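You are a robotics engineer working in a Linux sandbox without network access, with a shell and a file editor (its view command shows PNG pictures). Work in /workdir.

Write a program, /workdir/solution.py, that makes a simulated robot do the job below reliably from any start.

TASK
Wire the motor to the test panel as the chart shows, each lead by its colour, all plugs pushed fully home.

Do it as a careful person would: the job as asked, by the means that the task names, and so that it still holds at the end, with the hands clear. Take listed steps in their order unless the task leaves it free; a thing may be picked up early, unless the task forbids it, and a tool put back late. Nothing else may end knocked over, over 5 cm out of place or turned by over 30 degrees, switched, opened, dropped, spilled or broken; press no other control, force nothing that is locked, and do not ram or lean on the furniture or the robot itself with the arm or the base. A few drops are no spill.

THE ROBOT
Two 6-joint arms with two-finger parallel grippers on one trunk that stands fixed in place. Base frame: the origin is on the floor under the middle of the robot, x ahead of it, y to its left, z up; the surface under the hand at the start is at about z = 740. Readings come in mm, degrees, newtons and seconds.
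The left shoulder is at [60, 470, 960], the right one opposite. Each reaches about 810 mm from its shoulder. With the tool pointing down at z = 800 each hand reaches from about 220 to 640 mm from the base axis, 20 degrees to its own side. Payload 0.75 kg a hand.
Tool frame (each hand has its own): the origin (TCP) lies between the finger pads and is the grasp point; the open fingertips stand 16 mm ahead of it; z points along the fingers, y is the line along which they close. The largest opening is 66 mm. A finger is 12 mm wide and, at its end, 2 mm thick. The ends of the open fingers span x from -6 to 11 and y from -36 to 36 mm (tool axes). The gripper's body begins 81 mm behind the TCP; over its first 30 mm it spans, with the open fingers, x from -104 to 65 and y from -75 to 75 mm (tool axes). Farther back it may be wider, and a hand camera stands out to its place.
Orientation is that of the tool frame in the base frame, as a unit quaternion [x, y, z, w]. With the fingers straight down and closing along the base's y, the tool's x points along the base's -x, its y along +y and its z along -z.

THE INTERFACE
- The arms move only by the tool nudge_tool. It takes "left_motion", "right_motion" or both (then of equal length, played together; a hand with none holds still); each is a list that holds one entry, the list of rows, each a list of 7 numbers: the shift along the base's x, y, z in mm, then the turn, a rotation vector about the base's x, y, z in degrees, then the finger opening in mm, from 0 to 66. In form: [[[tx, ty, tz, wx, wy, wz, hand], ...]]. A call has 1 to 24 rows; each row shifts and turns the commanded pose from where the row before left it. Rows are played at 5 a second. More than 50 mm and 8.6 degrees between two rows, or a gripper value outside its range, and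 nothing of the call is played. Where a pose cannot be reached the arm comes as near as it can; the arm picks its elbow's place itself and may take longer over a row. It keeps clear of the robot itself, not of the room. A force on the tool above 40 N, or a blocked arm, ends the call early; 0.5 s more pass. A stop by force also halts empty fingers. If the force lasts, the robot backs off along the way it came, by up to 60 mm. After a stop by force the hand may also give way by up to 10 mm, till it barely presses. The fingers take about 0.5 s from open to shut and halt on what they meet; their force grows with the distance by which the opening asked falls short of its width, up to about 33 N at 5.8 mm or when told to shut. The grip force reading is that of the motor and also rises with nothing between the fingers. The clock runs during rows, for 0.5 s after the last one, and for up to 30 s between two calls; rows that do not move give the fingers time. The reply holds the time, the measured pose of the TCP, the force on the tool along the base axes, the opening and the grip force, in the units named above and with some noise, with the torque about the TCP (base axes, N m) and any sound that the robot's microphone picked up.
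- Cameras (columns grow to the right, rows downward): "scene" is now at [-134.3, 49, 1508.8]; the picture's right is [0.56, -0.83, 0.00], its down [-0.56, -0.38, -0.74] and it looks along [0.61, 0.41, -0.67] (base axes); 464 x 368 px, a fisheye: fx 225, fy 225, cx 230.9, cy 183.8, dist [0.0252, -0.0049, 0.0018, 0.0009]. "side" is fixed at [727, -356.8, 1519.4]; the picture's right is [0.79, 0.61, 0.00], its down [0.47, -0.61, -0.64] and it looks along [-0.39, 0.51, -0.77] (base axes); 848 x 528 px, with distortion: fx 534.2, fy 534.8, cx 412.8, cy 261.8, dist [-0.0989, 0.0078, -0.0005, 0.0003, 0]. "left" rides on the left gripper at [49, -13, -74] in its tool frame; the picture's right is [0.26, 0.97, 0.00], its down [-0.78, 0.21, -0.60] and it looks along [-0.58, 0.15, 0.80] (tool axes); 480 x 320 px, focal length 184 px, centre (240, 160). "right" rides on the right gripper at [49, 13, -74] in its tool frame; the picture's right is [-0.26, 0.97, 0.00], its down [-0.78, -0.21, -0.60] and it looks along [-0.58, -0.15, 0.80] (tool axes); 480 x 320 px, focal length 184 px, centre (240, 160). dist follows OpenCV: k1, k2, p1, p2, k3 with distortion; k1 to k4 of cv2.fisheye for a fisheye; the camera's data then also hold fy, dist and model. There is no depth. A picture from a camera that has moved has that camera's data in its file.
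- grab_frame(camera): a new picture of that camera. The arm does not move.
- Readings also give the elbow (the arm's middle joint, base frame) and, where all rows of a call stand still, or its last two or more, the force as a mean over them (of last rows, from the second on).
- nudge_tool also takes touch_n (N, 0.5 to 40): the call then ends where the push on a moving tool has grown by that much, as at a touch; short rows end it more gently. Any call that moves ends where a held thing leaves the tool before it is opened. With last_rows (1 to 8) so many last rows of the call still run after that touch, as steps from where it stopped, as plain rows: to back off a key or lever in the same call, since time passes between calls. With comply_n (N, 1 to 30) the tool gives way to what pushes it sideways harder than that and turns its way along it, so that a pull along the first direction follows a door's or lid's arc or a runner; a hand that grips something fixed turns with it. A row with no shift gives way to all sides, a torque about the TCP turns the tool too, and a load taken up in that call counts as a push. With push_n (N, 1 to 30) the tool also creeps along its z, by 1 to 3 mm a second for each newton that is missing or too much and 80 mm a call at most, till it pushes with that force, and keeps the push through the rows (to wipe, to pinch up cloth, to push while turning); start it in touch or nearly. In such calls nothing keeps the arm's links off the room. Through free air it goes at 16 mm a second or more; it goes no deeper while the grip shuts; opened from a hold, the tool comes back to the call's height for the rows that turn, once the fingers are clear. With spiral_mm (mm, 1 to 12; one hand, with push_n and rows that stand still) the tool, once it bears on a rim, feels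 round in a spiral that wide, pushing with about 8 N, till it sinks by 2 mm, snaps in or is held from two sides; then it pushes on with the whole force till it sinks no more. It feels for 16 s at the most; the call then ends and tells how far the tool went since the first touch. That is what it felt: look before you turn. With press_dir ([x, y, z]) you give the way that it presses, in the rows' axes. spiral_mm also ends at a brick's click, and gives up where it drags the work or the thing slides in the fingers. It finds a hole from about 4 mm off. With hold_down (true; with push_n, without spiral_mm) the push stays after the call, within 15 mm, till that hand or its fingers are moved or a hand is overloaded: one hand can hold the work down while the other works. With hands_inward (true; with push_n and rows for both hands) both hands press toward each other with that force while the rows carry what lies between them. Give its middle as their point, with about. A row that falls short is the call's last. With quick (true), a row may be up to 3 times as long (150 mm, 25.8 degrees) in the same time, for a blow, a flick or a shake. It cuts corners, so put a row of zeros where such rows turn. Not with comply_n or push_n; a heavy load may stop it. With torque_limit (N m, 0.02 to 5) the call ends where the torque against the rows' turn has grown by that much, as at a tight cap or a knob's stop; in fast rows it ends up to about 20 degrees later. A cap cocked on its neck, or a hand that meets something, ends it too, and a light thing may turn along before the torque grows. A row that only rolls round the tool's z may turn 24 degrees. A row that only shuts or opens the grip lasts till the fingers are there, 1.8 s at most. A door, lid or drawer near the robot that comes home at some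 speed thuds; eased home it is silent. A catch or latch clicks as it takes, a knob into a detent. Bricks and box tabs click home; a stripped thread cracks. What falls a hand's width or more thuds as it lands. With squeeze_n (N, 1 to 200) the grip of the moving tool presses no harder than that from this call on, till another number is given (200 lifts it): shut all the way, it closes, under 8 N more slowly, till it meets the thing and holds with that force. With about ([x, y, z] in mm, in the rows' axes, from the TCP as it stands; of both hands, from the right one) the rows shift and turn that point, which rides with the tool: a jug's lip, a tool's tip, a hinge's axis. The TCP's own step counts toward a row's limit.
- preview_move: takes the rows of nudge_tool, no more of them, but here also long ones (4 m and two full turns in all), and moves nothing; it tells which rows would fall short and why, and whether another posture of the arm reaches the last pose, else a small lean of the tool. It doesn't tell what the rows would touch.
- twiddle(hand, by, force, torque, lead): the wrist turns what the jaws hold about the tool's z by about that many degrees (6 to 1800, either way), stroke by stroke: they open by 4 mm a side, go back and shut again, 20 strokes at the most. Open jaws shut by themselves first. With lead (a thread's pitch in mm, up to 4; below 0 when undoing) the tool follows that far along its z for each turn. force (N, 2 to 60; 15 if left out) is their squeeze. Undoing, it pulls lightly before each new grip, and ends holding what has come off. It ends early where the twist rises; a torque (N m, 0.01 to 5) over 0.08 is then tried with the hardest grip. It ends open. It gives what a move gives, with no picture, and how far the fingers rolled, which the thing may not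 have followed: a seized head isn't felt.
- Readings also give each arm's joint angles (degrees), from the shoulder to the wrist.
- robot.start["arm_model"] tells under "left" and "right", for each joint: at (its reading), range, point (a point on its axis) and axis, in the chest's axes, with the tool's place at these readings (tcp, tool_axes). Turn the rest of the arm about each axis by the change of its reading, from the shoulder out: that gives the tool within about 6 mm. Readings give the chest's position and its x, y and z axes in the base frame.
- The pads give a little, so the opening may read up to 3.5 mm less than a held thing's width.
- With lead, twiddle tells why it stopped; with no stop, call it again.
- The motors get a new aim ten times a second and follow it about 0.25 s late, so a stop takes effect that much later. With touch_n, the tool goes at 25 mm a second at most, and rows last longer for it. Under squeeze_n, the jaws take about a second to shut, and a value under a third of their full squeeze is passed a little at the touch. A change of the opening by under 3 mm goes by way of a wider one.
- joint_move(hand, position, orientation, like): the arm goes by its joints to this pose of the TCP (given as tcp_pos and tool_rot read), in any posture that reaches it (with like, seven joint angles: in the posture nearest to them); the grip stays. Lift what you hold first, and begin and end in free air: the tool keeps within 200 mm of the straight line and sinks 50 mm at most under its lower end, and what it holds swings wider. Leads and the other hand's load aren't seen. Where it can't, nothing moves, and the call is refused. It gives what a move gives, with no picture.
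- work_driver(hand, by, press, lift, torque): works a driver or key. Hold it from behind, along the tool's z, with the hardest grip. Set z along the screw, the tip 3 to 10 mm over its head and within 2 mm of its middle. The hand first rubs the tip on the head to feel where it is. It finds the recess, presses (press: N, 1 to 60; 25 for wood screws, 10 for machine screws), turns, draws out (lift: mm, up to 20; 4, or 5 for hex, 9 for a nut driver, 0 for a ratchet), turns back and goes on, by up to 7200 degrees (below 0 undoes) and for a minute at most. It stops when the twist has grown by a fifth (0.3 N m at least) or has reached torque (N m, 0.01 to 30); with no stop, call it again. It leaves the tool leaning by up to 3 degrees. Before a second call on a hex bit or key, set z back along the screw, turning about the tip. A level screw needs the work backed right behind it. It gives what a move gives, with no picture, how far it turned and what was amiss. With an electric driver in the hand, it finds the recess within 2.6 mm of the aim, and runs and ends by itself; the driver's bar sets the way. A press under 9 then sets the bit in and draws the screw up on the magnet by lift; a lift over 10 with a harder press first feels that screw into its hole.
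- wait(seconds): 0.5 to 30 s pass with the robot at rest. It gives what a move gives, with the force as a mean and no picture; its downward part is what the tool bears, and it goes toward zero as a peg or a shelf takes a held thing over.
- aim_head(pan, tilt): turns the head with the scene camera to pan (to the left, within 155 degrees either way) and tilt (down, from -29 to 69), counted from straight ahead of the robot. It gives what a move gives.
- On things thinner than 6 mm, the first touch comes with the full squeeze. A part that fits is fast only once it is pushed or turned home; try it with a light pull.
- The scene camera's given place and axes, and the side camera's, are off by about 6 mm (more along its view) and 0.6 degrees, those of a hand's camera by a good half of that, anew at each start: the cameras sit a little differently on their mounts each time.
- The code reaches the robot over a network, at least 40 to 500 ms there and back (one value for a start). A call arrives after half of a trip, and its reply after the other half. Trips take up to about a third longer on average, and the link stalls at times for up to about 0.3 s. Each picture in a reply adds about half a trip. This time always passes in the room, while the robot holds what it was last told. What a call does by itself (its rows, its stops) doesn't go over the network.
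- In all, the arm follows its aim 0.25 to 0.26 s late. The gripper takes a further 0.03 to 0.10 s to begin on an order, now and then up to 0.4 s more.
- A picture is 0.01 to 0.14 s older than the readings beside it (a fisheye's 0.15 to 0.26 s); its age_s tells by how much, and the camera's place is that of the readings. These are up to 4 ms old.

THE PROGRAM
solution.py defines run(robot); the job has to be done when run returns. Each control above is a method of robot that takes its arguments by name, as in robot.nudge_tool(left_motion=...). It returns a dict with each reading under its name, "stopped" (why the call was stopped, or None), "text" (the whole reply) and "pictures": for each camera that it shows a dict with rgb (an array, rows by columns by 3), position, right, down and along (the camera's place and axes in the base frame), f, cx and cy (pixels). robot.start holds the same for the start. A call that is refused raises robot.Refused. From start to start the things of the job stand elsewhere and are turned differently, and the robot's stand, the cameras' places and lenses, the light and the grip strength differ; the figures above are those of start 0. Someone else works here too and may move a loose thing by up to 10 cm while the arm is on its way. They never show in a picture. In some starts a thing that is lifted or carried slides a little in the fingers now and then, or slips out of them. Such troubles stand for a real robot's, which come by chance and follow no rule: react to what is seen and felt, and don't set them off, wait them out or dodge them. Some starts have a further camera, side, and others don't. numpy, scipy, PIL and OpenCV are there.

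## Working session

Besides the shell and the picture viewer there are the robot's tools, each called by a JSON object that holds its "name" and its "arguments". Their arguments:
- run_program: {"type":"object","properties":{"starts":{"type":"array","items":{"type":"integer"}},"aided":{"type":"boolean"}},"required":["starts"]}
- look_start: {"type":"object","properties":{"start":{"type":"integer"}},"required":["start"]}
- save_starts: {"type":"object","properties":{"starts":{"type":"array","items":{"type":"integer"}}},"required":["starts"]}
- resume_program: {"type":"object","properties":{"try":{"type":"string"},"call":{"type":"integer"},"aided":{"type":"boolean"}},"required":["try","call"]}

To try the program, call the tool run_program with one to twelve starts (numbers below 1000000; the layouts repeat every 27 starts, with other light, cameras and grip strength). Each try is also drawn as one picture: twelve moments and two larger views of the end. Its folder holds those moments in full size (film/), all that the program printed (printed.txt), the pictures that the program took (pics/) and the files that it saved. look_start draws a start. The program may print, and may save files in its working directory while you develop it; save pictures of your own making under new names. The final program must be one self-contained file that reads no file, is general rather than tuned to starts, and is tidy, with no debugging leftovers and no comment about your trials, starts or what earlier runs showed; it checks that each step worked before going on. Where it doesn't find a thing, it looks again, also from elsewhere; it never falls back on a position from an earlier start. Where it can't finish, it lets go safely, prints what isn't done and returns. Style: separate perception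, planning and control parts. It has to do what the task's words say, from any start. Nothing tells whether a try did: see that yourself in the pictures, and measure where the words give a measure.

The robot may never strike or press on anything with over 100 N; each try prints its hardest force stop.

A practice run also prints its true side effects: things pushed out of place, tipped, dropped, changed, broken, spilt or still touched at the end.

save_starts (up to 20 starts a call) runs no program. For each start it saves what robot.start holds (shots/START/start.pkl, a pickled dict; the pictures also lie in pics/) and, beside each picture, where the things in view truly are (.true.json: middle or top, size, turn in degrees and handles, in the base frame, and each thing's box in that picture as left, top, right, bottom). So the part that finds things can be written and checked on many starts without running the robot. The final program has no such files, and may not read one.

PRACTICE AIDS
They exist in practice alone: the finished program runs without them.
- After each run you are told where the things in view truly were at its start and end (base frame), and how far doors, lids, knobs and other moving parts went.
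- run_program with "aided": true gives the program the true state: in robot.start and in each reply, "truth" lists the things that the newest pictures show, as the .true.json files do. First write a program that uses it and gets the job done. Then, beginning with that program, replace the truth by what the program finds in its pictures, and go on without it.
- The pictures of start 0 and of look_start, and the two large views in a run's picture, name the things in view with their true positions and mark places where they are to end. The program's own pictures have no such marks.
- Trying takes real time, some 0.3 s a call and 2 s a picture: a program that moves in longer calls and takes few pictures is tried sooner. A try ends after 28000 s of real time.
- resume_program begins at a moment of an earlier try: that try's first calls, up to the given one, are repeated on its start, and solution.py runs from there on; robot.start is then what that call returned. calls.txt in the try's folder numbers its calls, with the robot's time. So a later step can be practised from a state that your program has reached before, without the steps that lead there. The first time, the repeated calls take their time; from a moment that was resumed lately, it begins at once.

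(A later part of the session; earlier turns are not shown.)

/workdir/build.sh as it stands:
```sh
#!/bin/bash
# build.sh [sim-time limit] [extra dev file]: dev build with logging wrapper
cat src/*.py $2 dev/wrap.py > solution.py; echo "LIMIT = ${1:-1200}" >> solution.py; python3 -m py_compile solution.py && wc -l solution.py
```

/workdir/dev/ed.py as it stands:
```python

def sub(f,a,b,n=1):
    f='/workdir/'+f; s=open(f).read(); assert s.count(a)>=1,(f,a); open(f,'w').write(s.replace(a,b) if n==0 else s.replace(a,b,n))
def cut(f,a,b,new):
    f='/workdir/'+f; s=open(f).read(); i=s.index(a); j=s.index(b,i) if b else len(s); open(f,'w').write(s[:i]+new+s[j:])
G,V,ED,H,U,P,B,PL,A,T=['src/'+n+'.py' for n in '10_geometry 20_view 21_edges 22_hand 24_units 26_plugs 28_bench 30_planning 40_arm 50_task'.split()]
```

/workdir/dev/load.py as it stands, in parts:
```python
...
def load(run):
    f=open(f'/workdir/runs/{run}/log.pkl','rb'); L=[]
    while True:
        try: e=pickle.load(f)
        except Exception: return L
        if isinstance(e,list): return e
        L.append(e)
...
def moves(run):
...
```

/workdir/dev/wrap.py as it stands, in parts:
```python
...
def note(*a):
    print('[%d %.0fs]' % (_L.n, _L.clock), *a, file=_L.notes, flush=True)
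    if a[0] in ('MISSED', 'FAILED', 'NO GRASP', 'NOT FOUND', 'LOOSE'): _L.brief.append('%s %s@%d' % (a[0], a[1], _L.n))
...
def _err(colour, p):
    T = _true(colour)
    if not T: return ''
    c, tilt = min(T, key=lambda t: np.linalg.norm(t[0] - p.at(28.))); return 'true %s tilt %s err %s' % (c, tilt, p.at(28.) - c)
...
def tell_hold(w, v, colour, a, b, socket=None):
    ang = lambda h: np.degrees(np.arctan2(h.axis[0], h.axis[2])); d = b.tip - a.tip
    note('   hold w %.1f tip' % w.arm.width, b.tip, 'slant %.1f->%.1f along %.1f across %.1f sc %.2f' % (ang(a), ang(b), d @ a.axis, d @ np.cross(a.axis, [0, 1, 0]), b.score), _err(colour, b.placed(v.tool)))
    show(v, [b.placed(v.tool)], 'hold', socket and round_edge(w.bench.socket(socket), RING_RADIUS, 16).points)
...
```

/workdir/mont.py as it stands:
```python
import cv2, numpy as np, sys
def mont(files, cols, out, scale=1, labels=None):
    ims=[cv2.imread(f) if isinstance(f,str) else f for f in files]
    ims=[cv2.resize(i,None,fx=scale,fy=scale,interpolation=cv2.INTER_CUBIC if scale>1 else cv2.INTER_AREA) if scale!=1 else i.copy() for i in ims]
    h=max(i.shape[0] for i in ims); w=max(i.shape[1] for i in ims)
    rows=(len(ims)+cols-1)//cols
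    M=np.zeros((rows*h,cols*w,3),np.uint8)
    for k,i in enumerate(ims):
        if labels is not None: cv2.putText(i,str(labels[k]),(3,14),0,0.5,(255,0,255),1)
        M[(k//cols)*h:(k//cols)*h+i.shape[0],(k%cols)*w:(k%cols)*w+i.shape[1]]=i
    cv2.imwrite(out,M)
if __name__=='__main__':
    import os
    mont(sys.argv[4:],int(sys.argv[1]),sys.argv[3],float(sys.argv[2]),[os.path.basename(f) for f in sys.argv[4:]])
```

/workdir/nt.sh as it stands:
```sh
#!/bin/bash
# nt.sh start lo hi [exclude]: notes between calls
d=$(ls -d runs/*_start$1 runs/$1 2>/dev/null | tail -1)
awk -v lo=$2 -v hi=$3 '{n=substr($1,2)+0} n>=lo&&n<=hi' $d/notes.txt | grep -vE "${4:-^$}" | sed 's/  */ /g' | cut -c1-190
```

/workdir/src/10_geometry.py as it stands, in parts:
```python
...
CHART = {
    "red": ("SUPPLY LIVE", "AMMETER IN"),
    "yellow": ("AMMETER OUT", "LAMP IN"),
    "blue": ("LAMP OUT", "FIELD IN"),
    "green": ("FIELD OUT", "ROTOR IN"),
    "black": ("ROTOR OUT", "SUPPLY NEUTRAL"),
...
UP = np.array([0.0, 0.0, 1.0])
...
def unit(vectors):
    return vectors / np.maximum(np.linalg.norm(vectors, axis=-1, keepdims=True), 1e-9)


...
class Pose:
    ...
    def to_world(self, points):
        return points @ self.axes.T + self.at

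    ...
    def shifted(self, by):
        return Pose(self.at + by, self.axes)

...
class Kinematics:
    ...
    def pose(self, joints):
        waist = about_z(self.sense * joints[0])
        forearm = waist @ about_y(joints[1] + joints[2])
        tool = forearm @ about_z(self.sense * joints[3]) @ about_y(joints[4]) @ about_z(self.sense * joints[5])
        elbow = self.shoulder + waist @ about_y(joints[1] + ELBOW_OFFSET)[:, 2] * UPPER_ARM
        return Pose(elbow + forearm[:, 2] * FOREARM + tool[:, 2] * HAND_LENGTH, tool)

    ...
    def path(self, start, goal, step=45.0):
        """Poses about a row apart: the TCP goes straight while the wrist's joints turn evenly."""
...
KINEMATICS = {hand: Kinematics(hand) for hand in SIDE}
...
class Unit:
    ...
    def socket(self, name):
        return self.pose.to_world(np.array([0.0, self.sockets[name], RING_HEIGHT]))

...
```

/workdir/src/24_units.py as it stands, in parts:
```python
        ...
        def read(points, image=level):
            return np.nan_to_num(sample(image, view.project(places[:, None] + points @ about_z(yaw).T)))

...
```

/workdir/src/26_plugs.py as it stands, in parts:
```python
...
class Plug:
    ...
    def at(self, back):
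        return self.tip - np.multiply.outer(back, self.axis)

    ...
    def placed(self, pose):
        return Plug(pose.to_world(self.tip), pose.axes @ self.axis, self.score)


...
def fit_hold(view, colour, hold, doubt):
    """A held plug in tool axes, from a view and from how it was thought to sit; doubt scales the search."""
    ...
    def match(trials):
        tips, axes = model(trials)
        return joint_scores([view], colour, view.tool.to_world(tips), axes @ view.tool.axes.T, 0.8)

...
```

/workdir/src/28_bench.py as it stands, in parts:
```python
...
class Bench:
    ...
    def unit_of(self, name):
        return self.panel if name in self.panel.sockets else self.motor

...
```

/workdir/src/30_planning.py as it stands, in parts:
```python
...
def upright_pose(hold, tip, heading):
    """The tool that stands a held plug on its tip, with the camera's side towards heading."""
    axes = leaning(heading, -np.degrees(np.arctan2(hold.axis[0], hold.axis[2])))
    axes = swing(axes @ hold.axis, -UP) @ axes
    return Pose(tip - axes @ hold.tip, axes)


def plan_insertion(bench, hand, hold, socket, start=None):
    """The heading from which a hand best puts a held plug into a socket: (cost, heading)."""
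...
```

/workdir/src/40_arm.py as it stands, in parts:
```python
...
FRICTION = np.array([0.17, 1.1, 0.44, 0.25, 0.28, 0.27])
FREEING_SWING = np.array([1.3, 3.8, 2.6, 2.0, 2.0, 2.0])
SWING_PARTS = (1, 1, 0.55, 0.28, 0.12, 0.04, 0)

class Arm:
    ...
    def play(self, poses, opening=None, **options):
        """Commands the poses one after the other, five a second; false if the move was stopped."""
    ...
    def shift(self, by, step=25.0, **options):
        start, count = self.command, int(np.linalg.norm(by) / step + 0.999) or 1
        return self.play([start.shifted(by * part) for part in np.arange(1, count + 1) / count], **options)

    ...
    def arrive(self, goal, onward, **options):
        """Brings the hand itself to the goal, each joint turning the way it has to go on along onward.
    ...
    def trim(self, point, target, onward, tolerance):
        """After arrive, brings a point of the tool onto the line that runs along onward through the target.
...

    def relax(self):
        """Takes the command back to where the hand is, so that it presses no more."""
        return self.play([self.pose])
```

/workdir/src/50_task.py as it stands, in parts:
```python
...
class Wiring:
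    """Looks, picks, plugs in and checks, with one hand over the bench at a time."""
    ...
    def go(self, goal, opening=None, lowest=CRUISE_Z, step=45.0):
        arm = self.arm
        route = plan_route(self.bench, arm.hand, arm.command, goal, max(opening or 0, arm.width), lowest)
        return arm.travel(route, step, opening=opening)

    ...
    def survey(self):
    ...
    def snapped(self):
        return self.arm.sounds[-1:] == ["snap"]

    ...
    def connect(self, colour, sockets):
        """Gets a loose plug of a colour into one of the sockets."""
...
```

View /workdir/tmp/a.png

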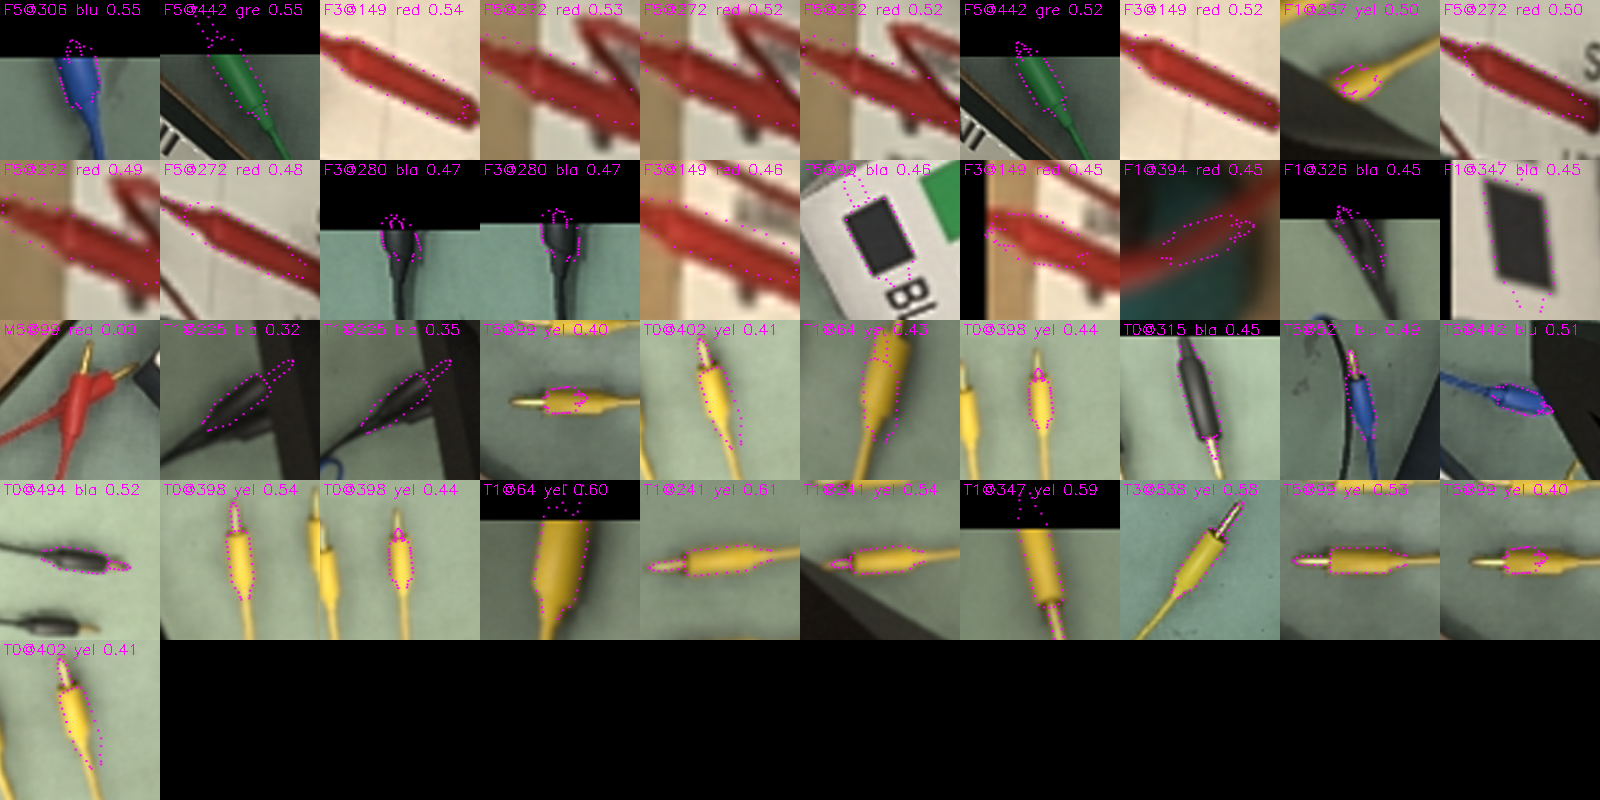

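```bash
cd /workdir && cat > dev/t31.py <<'E'
exec(open('/workdir/dev/load.py').read())
import re
rows=[]
for s in range(6):
    run='012_start%d'%s; M=moves(run); N={}
    for l in open(f'/workdir/runs/{run}/notes.txt'):
        m=re.match(r'\[(\d+) \d+s\] +(arrive|trim|feel|push told)(.*)',l)
        if m: N[int(m.group(1))]=m.group(2)+('S' if m.group(2)=='trim' and 'True' in l else '')
    for a,b in zip(M,M[1:]):
        ka,kb=N.get(a['i']),N.get(b['i'])
        if ka in('arrive','trim','trimS') and kb in ('feel','trim','trimS'):
            K=KINEMATICS[a['h']]; out=unit((a['pose'].at-K.shoulder)*[1,1,0]); Rm=np.array([out,np.cross(UP,out)*K.sense,UP])
            if ka!='trim': way=np.sign(a['Q'][-1]-a['Q'][-3])
            rows.append((s,ka,kb,way,Rm@(b['sent'].at-a['sent'].at),Rm@(b['pose'].at-a['pose'].at),b['Q'][-1]-b['Q'][0],b['q']-a['q']))
pickle.dump(rows,open('tmp/rows.pkl','wb'))
for kb in ('feel','trim','trimS'):
  for ka in ('arrive','trim','trimS'):
    S=[r for r in rows if r[1]==ka and r[2]==kb]
    if not S: continue
    e=np.array([r[5]-r[4] for r in S]); w=np.array([r[3] for r in S]); dq=np.array([r[7]-r[6] for r in S])
    print(ka,kb,len(S),'mean',e.mean(0),'sd',e.std(0),'tan*way %.2f rad*wayE %.2f'%((e[:,1]*w[:,0]).mean(),(e[:,0]*w[:,2]).mean()),'dq*way',np.median(dq*w,0))
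E
python3 dev/t31.py
```

```text
arrive feel 51 mean [-0.16  0.31  0.93] sd [1.07 0.4  1.13] tan*way 0.24 rad*wayE -0.10 dq*way [ 0.   -0.18 -0.09 -0.09  0.   -0.09]
trim feel 9 mean [-0.58  0.12  1.02] sd [1.02 0.41 0.86] tan*way 0.22 rad*wayE 0.22 dq*way [ 0.   -0.18 -0.15 -0.05  0.04 -0.02]
trimS feel 18 mean [-0.67  0.14  0.85] sd [1.26 0.89 1.26] tan*way 0.16 rad*wayE 0.16 dq*way [ 0.   -0.19 -0.1  -0.06  0.03 -0.06]
arrive trim 39 mean [0.31 0.35 0.39] sd [0.7  0.69 1.09] tan*way 0.30 rad*wayE -0.40 dq*way [0.02 0.02 0.03 0.39 0.11 0.4 ]
trim trim 7 mean [0.1  0.31 0.09] sd [0.46 0.3  0.99] tan*way 0.31 rad*wayE -0.14 dq*way [ 0.02  0.02  0.03  0.   -0.   -0.  ]
trimS trim 29 mean [-0.01  0.31 -0.11] sd [0.73 0.63 1.36] tan*way 0.35 rad*wayE -0.45 dq*way [ 0.02  0.02  0.06  0.   -0.   -0.  ]
arrive trimS 88 mean [0.25 0.22 0.57] sd [0.94 0.92 2.54] tan*way 0.22 rad*wayE -0.17 dq*way [ 0.01 -0.03 -0.01  0.18  0.21  0.19]
trim trimS 19 mean [-0.17 -0.5  -0.29] sd [0.89 0.74 1.58] tan*way -0.49 rad*wayE 0.40 dq*way [-0.03 -0.03 -0.06 -0.09  0.09  0.1 ]
trimS trimS 43 mean [0.35 0.11 0.78] sd [0.85 0.88 1.65] tan*way 0.11 rad*wayE -0.12 dq*way [-0.   -0.04 -0.07 -0.   -0.    0.1 ]
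```

```bash
cd /workdir && ./nt.sh 012_start0 163 178 'arrive|trim' | cut -c1-130; python3 - <<'E'
exec(open('dev/ed.py').read())
sub(A,"SWING_PARTS =","STIFFNESS = np.array([1.0, 4.0, 3.6, 1.4, 2.3, 0.5])        # N m for each degree\nSWING_PARTS =")
sub(A,'''    def relax(self):''','''    def press_down(self, goal, point, force):
        """After arrive, tells each joint what it needs for the hand to reach the goal and press down with a point.

        A joint that hardly has to turn is left amid its friction, where it holds still.
        """
        joints = self.kinematics.joints(goal)
        rates = self.kinematics.joints(goal.shifted(-UP)) - joints
        drops = [goal.to_world(point)[2] - self.kinematics.pose(joints + nudge).to_world(point)[2] for nudge in np.eye(6)]
        aim = self.kinematics.pose(joints + FRICTION * np.clip(rates / 0.07, -1, 1) ** 3
                                   + force * np.degrees(drops) / 1000 / STIFFNESS)
        return self.play(self.kinematics.path(self.command, aim, 2.5))

    def relax(self):''')
E
cat > dev/e6.py <<'E'

# ---- experiment: capture range
def _ins(self, colour, hold, socket):
    arm, bench = self.arm, self.bench
    heading = plan_insertion(bench, arm.hand, hold, socket, arm.pose)[1]
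    note('insert', socket, heading)
    hover = upright_pose(hold, bench.socket(socket) + UP * 34, heading)
    self.go(hover, lowest=hover.at[2], step=30)
    out = unit((bench.socket(socket) - arm.kinematics.shoulder) * [1, 1, 0]); R = np.array([out, np.cross(UP, out), UP])
    offs = [(-1, 0), (-2, 0), (0, 0), (-3, 0), (-1, 2), (1, 0), (-4, 0), (-1, -2), (2, 0), (-5, 0), (0, 3), (3, 0), (0, -3), (-1, 0), (-1, 0), (0, 0)]
    for k, off in enumerate(offs):
        arm.arrive(upright_pose(hold, bench.socket(socket) + UP * 13, heading), -UP)
        view, fit = self.view(bench.unit_of(socket)); before = hold
        hold = fit_hold(view, colour, hold, 0.7); tell_hold(self, view, colour, before, hold, socket)
        mouth = arm.pose.to_world(hold.tip) + bench.socket(socket) - hold.placed(view.tool).tip
        arm.trim(hold.tip, mouth + np.array([*off, 5]) @ R, -UP, 0.9)
        rel = lambda: R @ (arm.pose.to_world(hold.tip) - mouth)
        start, r0, log = arm.pose, rel(), []
        for depth, force in ((2.5, 0), (2.5, 3), (10, 3)) + (((12, 8), (13, 12), (14, 16), (14, 20), (14, 24)) if k > 12 else ()):
            if depth > 3 and rel()[2] > -2.5: break
            arm.press_down(start.shifted(-UP * (r0[2] + depth)), hold.tip, force)
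            log += [rel(), (R @ arm.force).round()]
            if self.snapped(): break
        note('TRIAL', off, r0, '|', *log, arm.sounds, _err(colour, hold.placed(arm.pose)))
        if self.snapped(): break
        arm.relax(); arm.shift(UP * (14 - rel()[2]), step=6)
    raise SystemExit
Wiring.insert = _ins
def _r(self):
    self.survey()
    k = int(self.robot.start['left_tcp_pos'][0]) % 4
    try: self.connect(*[("red", CHART["red"][:1]), ("green", CHART["green"]), ("blue", ("LAMP OUT",)), ("red", CHART["red"][1:])][k])
    except SystemExit: pass
Wiring.run = _r
E
./build.sh 600 dev/e6.py; cat dev/smoke.py | head -40
```

```text
[163 226s] push told 25 depth 11.5 side [ 0.6 -0.8] F [ 0.5 -1.1 6.7] []
[164 227s] push told 30 depth 12.9 side [ 0.9 -1.2] F [ 1.6 -2.8 8.1] []
[164 227s] PUSHED left green ROTOR IN False hd 144 side [ -1.4 0.5 -12.9] across 12.2 place 33.3 F [ 1.6 -2.8 8.1]
[169 232s] push told 13 depth 13.2 side [ 0.9 -1. ] F [-4.3 7.2 4.5] []
[170 233s] push told 18 depth 13.4 side [ 2. -1.7] F [-5.4 9.1 6.5] []
[171 235s] push told 23 depth 13.5 side [ 3.3 -3.1] F [-3.4 3.7 7.8] []
[172 236s] push told 28 depth 13.7 side [ 4.5 -4. ] F [ 0.5 -1.1 10.1] []
[173 237s] push told 33 depth 13.6 side [ 4.8 -4.3] F [-2.2 2.3 11.1] []
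[175 240s] put down (array([ 365., -115., 746.]), np.float64(-40.956156597415024))
[176 242s] ! stopped in row 3 (left hand): the held thing left the tool; the commanded pose is now the measured one None []
[178 244s] FAILED green ROTOR IN
1811 solution.py
# crude smoke test: logged pictures are served for whatever is asked; moves are taken as perfect
exec(open('/workdir/dev/load.py').read())
import os; os.makedirs('/workdir/tmp/smoke',exist_ok=True); os.chdir('/workdir/tmp/smoke')
class Fake:
    class Refused(Exception): pass
    def __init__(s,run):
        s.L=load(run); s.start=s.L[0][2]; s.st=dict(s.start); s.st.pop('pictures'); s.clock=0
        s.p={h:Pose(np.array(s.start[h+'_tcp_pos']),Rotation.from_quat(s.start[h+'_tool_rot']).as_matrix()) for h in SIDE}
    def aim_head(s,**k): return dict(s.st)
    def wait(s,**k): return dict(s.st)
    def nudge_tool(s,**k):
        s.st['heard']=None
        for h in SIDE:
            for row in k.get(h+'_motion',[[]])[0]:
                s.p[h]=Pose(s.p[h].at+row[:3],turn(row[3:6])@s.p[h].axes); s.st[h+'_width']=max(10.4,row[6]); s.clock+=.2
                if row[6]==0 and 790<s.p[h].at[2]<812 and -3<row[2]<0: s.st['heard']='snap'
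            s.st[h+'_tcp_pos']=s.p[h].at; s.st[h+'_tool_rot']=Rotation.from_matrix(s.p[h].axes).as_quat()
        s.clock+=.7; s.st['clock']=s.clock; return dict(s.st,stopped=None)
    def grab_frame(s,camera):
        R=[r for n,k,r in s.L[1:] if n=='grab_frame' and k['camera']==camera]
        if camera not in SIDE: return R[0]
        c=s.p[camera].carry(nominal_mount(camera))
        return min(R,key=lambda r:np.linalg.norm(c.step_to(View(r['pictures'][camera]).camera)))
exec(open('/workdir/solution.py').read()); LIMIT=float(sys.argv[2]); run(Fake(sys.argv[1]))
```

{"name": "run_program", "arguments": {"starts": [1,2,3,4,5,6], "aided": true}}

```text
start 1: the program ran to its end; ended at 219 s after 156 calls; force stops 0; side effects: test blue lead a is still touched; test blue lead is still touched; picture: runs/013_start1/film.png
truly, at the start (base frame, mm): red test lead middle [411.0, 344.0, 743.0]; red plug middle [370.0, 421.0, 746.0], turned -157.0 degrees; red plug middle [410.0, 439.0, 746.0], turned 25.0 degrees; yellow test lead middle [286.0, 271.0, 742.0]; yellow plug middle [233.0, 397.0, 746.0], turned -170.0 degrees; yellow plug middle [275.0, 408.0, 746.0], turned 16.0 degrees; blue test lead middle [292.0, 35.0, 744.0]; blue plug middle [331.0, 146.0, 748.0], turned -102.0 degrees; blue plug middle [367.0, 135.0, 746.0], turned -104.0 degrees; green test lead middle [324.0, -101.0, 743.0]; green plug middle [314.0, -184.0, 746.0], turned 13.0 degrees; green plug middle [357.0, -175.0, 746.0], turned -169.0 degrees; black test lead middle [308.0, 42.0, 742.0]; black plug middle [250.0, -76.0, 746.0], turned -23.0 degrees; black plug middle [291.0, -90.0, 746.0], turned 162.0 degrees; rewound motor middle [536.0, -127.0, 785.0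], turned -89.0 degrees
truly, at the end (base frame, mm): red test lead middle [411.0, 344.0, 743.0]; red plug middle [370.0, 421.0, 746.0], turned -157.0 degrees; red plug middle [410.0, 439.0, 746.0], turned 25.0 degrees; yellow test lead middle [286.0, 271.0, 742.0]; yellow plug middle [233.0, 397.0, 746.0], turned -170.0 degrees; yellow plug middle [275.0, 408.0, 746.0], turned 16.0 degrees; blue test lead middle [377.0, 14.0, 788.0]; blue plug middle [459.0, 51.0, 796.0], turned -34.0 degrees; blue plug middle [382.0, 135.0, 746.0], turned 156.0 degrees; green test lead middle [324.0, -101.0, 743.0]; green plug middle [314.0, -184.0, 746.0], turned 13.0 degrees; green plug middle [357.0, -175.0, 746.0], turned -169.0 degrees; black test lead middle [336.0, 34.0, 744.0]; black plug middle [277.0, -75.0, 747.0], turned -148.0 degrees; black plug middle [291.0, -88.0, 746.0], turned 162.0 degrees; rewound motor middle [536.0, -127.0, 785.0], turned -89.0 degrees
[] wall 381 cpu 11

start 2: the program ran to its end; ended at 256 s after 170 calls; force stops 0; side effects: test red lead a is still touched; test red lead is still touched; picture: runs/013_start2/film.png
truly, at the start (base frame, mm): red test lead middle [410.0, 206.0, 743.0]; red plug middle [375.0, 290.0, 746.0], turned -167.0 degrees; red plug middle [418.0, 301.0, 746.0], turned 16.0 degrees; yellow test lead middle [277.0, 280.0, 742.0]; yellow plug middle [209.0, 399.0, 746.0], turned -161.0 degrees; yellow plug middle [250.0, 415.0, 746.0], turned 21.0 degrees; blue test lead middle [345.0, -48.0, 742.0]; blue plug middle [246.0, 30.0, 746.0], turned -153.0 degrees; blue plug middle [286.0, 50.0, 746.0], turned 37.0 degrees; green test lead middle [301.0, -84.0, 745.0]; green plug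 middle [326.0, -162.0, 746.0], turned -123.0 degrees; green plug middle [362.0, -140.0, 746.0], turned -143.0 degrees; black test lead middle [313.0, -157.0, 742.0]; black plug middle [270.0, -282.0, 746.0], turned 170.0 degrees; black plug middle [314.0, -289.0, 746.0], turned -2.0 degrees; rewound motor middle [500.0, -179.0, 785.0], turned -100.0 degrees
truly, at the end (base frame, mm): red test lead middle [439.0, 192.0, 789.0]; red plug middle [463.0, 224.0, 797.0], turned -23.0 degrees; red plug middle [425.0, 288.0, 746.0], turned -170.0 degrees; yellow test lead middle [277.0, 280.0, 742.0]; yellow plug middle [209.0, 399.0, 746.0], turned -161.0 degrees; yellow plug middle [250.0, 415.0, 746.0], turned 21.0 degrees; blue test lead middle [345.0, -48.0, 742.0]; blue plug middle [246.0, 30.0, 746.0], turned -153.0 degrees; blue plug middle [286.0, 50.0, 746.0], turned 37.0 degrees; green test lead middle [301.0, -84.0, 745.0]; green plug middle [326.0, -162.0, 746.0], turned -123.0 degrees; green plug middle [362.0, -140.0, 746.0], turned -143.0 degrees; black test lead middle [313.0, -157.0, 742.0]; black plug middle [270.0, -282.0, 746.0], turned 170.0 degrees; black plug middle [314.0, -289.0, 746.0], turned -2.0 degrees; green work sock middle [403.0, -501.0, 743.0], its own corners (two of the hem, then the upper outer ends) [[219.0, -448.0, 746.0], [400.0, -590.0, 742.0], [605.0, -497.0, 744.0], [569.0, -426.0, 747.0]], the middle of its top edge [376.0, -486.0, 743.0], 100% lying open
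[] wall 325 cpu 13

start 3: the program ran to its end; ended at 282 s after 172 calls; force stops 0; side effects: test red lead a is still touched; picture: runs/013_start3/film.png
truly, at the start (base frame, mm): red test lead middle [494.0, 240.0, 743.0]; red plug middle [459.0, 327.0, 746.0], turned -173.0 degrees; red plug middle [503.0, 333.0, 746.0], turned 13.0 degrees; yellow test lead middle [311.0, 111.0, 728.0]; yellow plug middle [356.0, 238.0, 746.0], turned -33.0 degrees; yellow plug middle [393.0, 214.0, 746.0], turned -33.0 degrees; blue test lead middle [428.0, -38.0, 743.0]; blue plug middle [457.0, 85.0, 746.0], turned -28.0 degrees; blue plug middle [494.0, 59.0, 746.0], turned -17.0 degrees; green test lead middle [468.0, -266.0, 743.0]; green plug middle [471.0, -349.0, 746.0], turned 19.0 degrees; green plug middle [513.0, -336.0, 746.0], turned -163.0 degrees; black test lead middle [395.0, -92.0, 743.0]; black plug middle [385.0, -224.0, 746.0], turned -165.0 degrees; black plug middle [431.0, -218.0, 746.0], turned 176.0 degrees; rewound motor middle [651.0, -297.0, 785.0], turned -109.0 degrees
truly, at the end (base frame, mm): red test lead middle [612.0, 235.0, 814.0]; red plug middle [607.0, 259.0, 822.0], turned -55.0 degrees; red plug middle [547.0, 313.0, 754.0], turned -153.0 degrees; yellow test lead middle [311.0, 111.0, 728.0]; yellow plug middle [356.0, 238.0, 746.0], turned -33.0 degrees; yellow plug middle [393.0, 214.0, 746.0], turned -33.0 degrees; blue test lead middle [428.0, -38.0, 743.0]; blue plug middle [457.0, 85.0, 746.0], turned -28.0 degrees; blue plug middle [494.0, 59.0, 746.0], turned -17.0 degrees; green test lead middle [468.0, -266.0, 743.0]; green plug middle [471.0, -349.0, 746.0], turned 19.0 degrees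; green plug middle [513.0, -336.0, 746.0], turned -163.0 degrees; black test lead middle [395.0, -92.0, 743.0]; black plug middle [385.0, -224.0, 746.0], turned -165.0 degrees; black plug middle [431.0, -218.0, 746.0], turned 176.0 degrees; wiring chart middle [859.0, 51.0, 873.0], turned -95.0 degrees
[] wall 349 cpu 12

start 4: the program ran to its end; ended at 238 s after 154 calls; force stops 0; side effects: test red lead a is still touched; picture: runs/013_start4/film.png
truly, at the start (base frame, mm): red test lead middle [412.0, 193.0, 743.0]; red plug middle [409.0, 286.0, 746.0], turned 167.0 degrees; red plug middle [452.0, 277.0, 746.0], turned -9.0 degrees; yellow test lead middle [300.0, 77.0, 742.0]; yellow plug middle [339.0, 209.0, 746.0], turned -26.0 degrees; yellow plug middle [379.0, 189.0, 746.0], turned -26.0 degrees; blue test lead middle [409.0, -70.0, 744.0]; blue plug middle [431.0, 51.0, 746.0], turned 159.0 degrees; blue plug middle [472.0, 35.0, 746.0], turned 164.0 degrees; green test lead middle [484.0, -168.0, 743.0]; green plug middle [447.0, -242.0, 746.0], turned -10.0 degrees; green plug middle [490.0, -250.0, 746.0], turned 169.0 degrees; black test lead middle [406.0, -127.0, 742.0]; black plug middle [327.0, -233.0, 746.0], turned 151.0 degrees; black plug middle [366.0, -253.0, 746.0], turned 140.0 degrees; rewound motor middle [598.0, -248.0, 785.0], turned -84.0 degrees
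truly, at the end (base frame, mm): red test lead middle [544.0, 212.0, 810.0]; red plug middle [559.0, 255.0, 796.0], turned -12.0 degrees; yellow test lead middle [300.0, 77.0, 742.0]; yellow plug middle [378.0, 190.0, 746.0], turned -25.0 degrees; blue test lead middle [409.0, -70.0, 744.0]; blue plug middle [431.0, 51.0, 746.0], turned 159.0 degrees; blue plug middle [472.0, 35.0, 746.0], turned 164.0 degrees; green test lead middle [484.0, -168.0, 743.0]; green plug middle [447.0, -242.0, 746.0], turned -10.0 degrees; green plug middle [490.0, -250.0, 746.0], turned 169.0 degrees; black test lead middle [406.0, -127.0, 742.0]; black plug middle [327.0, -233.0, 746.0], turned 151.0 degrees; black plug middle [366.0, -253.0, 746.0], turned 140.0 degrees; green work sock middle [503.0, -601.0, 743.0], its own corners (two of the hem, then the upper outer ends) [[319.0, -548.0, 746.0], [500.0, -690.0, 742.0], [705.0, -597.0, 744.0], [669.0, -526.0, 747.0]], the middle of its top edge [476.0, -587.0, 743.0], 100% lying open; wiring chart middle [808.0, -12.0, 873.0], turned -92.0 degrees; green work sock middle [502.0, -746.0, 743.0], its own corners (two of the hem, then the upper outer ends) [[320.0, -687.0, 746.0], [496.0, -835.0, 742.0], [704.0, -749.0, 744.0], [670.0, -677.0, 747.0]], the middle of its top edge [476.0, -731.0, 743.0], 100% lying open
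[] wall 297 cpu 12

start 5: the program ran to its end; ended at 205 s after 150 calls; force stops 0; side effects: test red lead is still touched; picture: runs/013_start5/film.png
truly, at the start (base frame, mm): red test lead middle [407.0, 271.0, 743.0]; red plug middle [378.0, 359.0, 746.0], turned 7.0 degrees; red plug middle [422.0, 363.0, 746.0], turned 6.0 degrees; yellow test lead middle [326.0, 195.0, 742.0]; yellow plug middle [226.0, 289.0, 746.0], turned -143.0 degrees; yellow plug middle [261.0, 316.0, 746.0], turned 38.0 degrees; blue test lead middle [270.0, -132.0, 742.0]; blue plug middle [269.0, -10.0, 746.0], turned 170.0 degrees; blue plug middle [313.0, -18.0, 746.0], turned 167.0 degrees; green test lead middle [344.0, -250.0, 743.0]; green plug middle [349.0, -333.0, 746.0], turned 20.0 degrees; green plug middle [391.0, -318.0, 746.0], turned -161.0 degrees; black test lead middle [218.0, -20.0, 742.0]; black plug middle [210.0, -152.0, 746.0], turned -175.0 degrees; black plug middle [253.0, -147.0, 746.0], turned -151.0 degrees; rewound motor middle [519.0, -201.0, 785.0], turned -91.0 degrees
truly, at the end (base frame, mm): red test lead middle [429.0, 126.0, 778.0]; red plug middle [417.0, 211.0, 746.0], turned 9.0 degrees; red plug middle [460.0, 175.0, 795.0], turned -39.0 degrees; yellow test lead middle [326.0, 195.0, 742.0]; yellow plug middle [226.0, 289.0, 746.0], turned -143.0 degrees; yellow plug middle [261.0, 316.0, 746.0], turned 38.0 degrees; blue test lead middle [270.0, -132.0, 742.0]; blue plug middle [269.0, -10.0, 746.0], turned 170.0 degrees; blue plug middle [313.0, -18.0, 746.0], turned 167.0 degrees; green test lead middle [344.0, -250.0, 743.0]; green plug middle [349.0, -333.0, 746.0], turned 20.0 degrees;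 green plug middle [391.0, -318.0, 746.0], turned -161.0 degrees; black test lead middle [218.0, -20.0, 742.0]; black plug middle [210.0, -152.0, 746.0], turned -175.0 degrees; black plug middle [253.0, -147.0, 746.0], turned -151.0 degrees; green work sock middle [403.0, -551.0, 743.0], its own corners (two of the hem, then the upper outer ends) [[219.0, -498.0, 746.0], [400.0, -640.0, 742.0], [605.0, -547.0, 744.0], [569.0, -476.0, 747.0]], the middle of its top edge [377.0, -536.0, 743.0], 100% lying open
[] wall 292 cpu 13

start 6: the program ran to its end; ended at 263 s after 181 calls; force stops 0; side effects: none; picture: runs/013_start6/film.png
truly, at the start (base frame, mm): red test lead middle [426.0, 290.0, 743.0]; red plug middle [422.0, 383.0, 746.0], turned 167.0 degrees; red plug middle [466.0, 375.0, 746.0], turned -2.0 degrees; yellow test lead middle [386.0, 332.0, 742.0]; yellow plug middle [364.0, 451.0, 746.0], turned -154.0 degrees; yellow plug middle [403.0, 470.0, 746.0], turned 27.0 degrees; blue test lead middle [319.0, 0.0, 742.0]; blue plug middle [345.0, 119.0, 746.0], turned 157.0 degrees; blue plug middle [386.0, 103.0, 746.0], turned 154.0 degrees; green test lead middle [472.0, -76.0, 743.0]; green plug middle [429.0, -147.0, 746.0], turned -16.0 degrees; green plug middle [471.0, -159.0, 746.0], turned 163.0 degrees; black test lead middle [422.0, 66.0, 742.0]; black plug middle [372.0, -56.0, 746.0], turned 167.0 degrees; black plug middle [415.0, -66.0, 746.0], turned -12.0 degrees; rewound motor middle [620.0, -115.0, 785.0], turned -76.0 degrees
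truly, at the end (base frame, mm): red test lead middle [586.0, 419.0, 814.0]; red plug middle [560.0, 405.0, 801.0], turned -18.0 degrees; red plug middle [493.0, 397.0, 758.0], turned -44.0 degrees; yellow test lead middle [491.0, 361.0, 761.0]; yellow plug middle [372.0, 453.0, 746.0], turned 75.0 degrees; yellow plug middle [481.0, 372.0, 748.0], turned -34.0 degrees; blue test lead middle [319.0, 0.0, 742.0]; blue plug middle [345.0, 119.0, 746.0], turned 157.0 degrees; blue plug middle [386.0, 103.0, 746.0], turned 154.0 degrees; green test lead middle [472.0, -76.0, 743.0]; green plug middle [429.0, -147.0, 746.0], turned -16.0 degrees; green plug middle [471.0, -159.0, 746.0], turned 163.0 degrees; black test lead middle [422.0, 66.0, 742.0]; black plug middle [372.0, -56.0, 746.0], turned 167.0 degrees; black plug middle [415.0, -66.0, 746.0], turned -12.0 degrees; green work sock middle [503.0, -451.0, 743.0], its own corners (two of the hem, then the upper outer ends) [[319.0, -398.0, 746.0], [500.0, -540.0, 742.0], [705.0, -447.0, 744.0], [669.0, -376.0, 747.0]], the middle of its top edge [476.0, -437.0, 743.0], 100% lying open
[] wall 438 cpu 15
```

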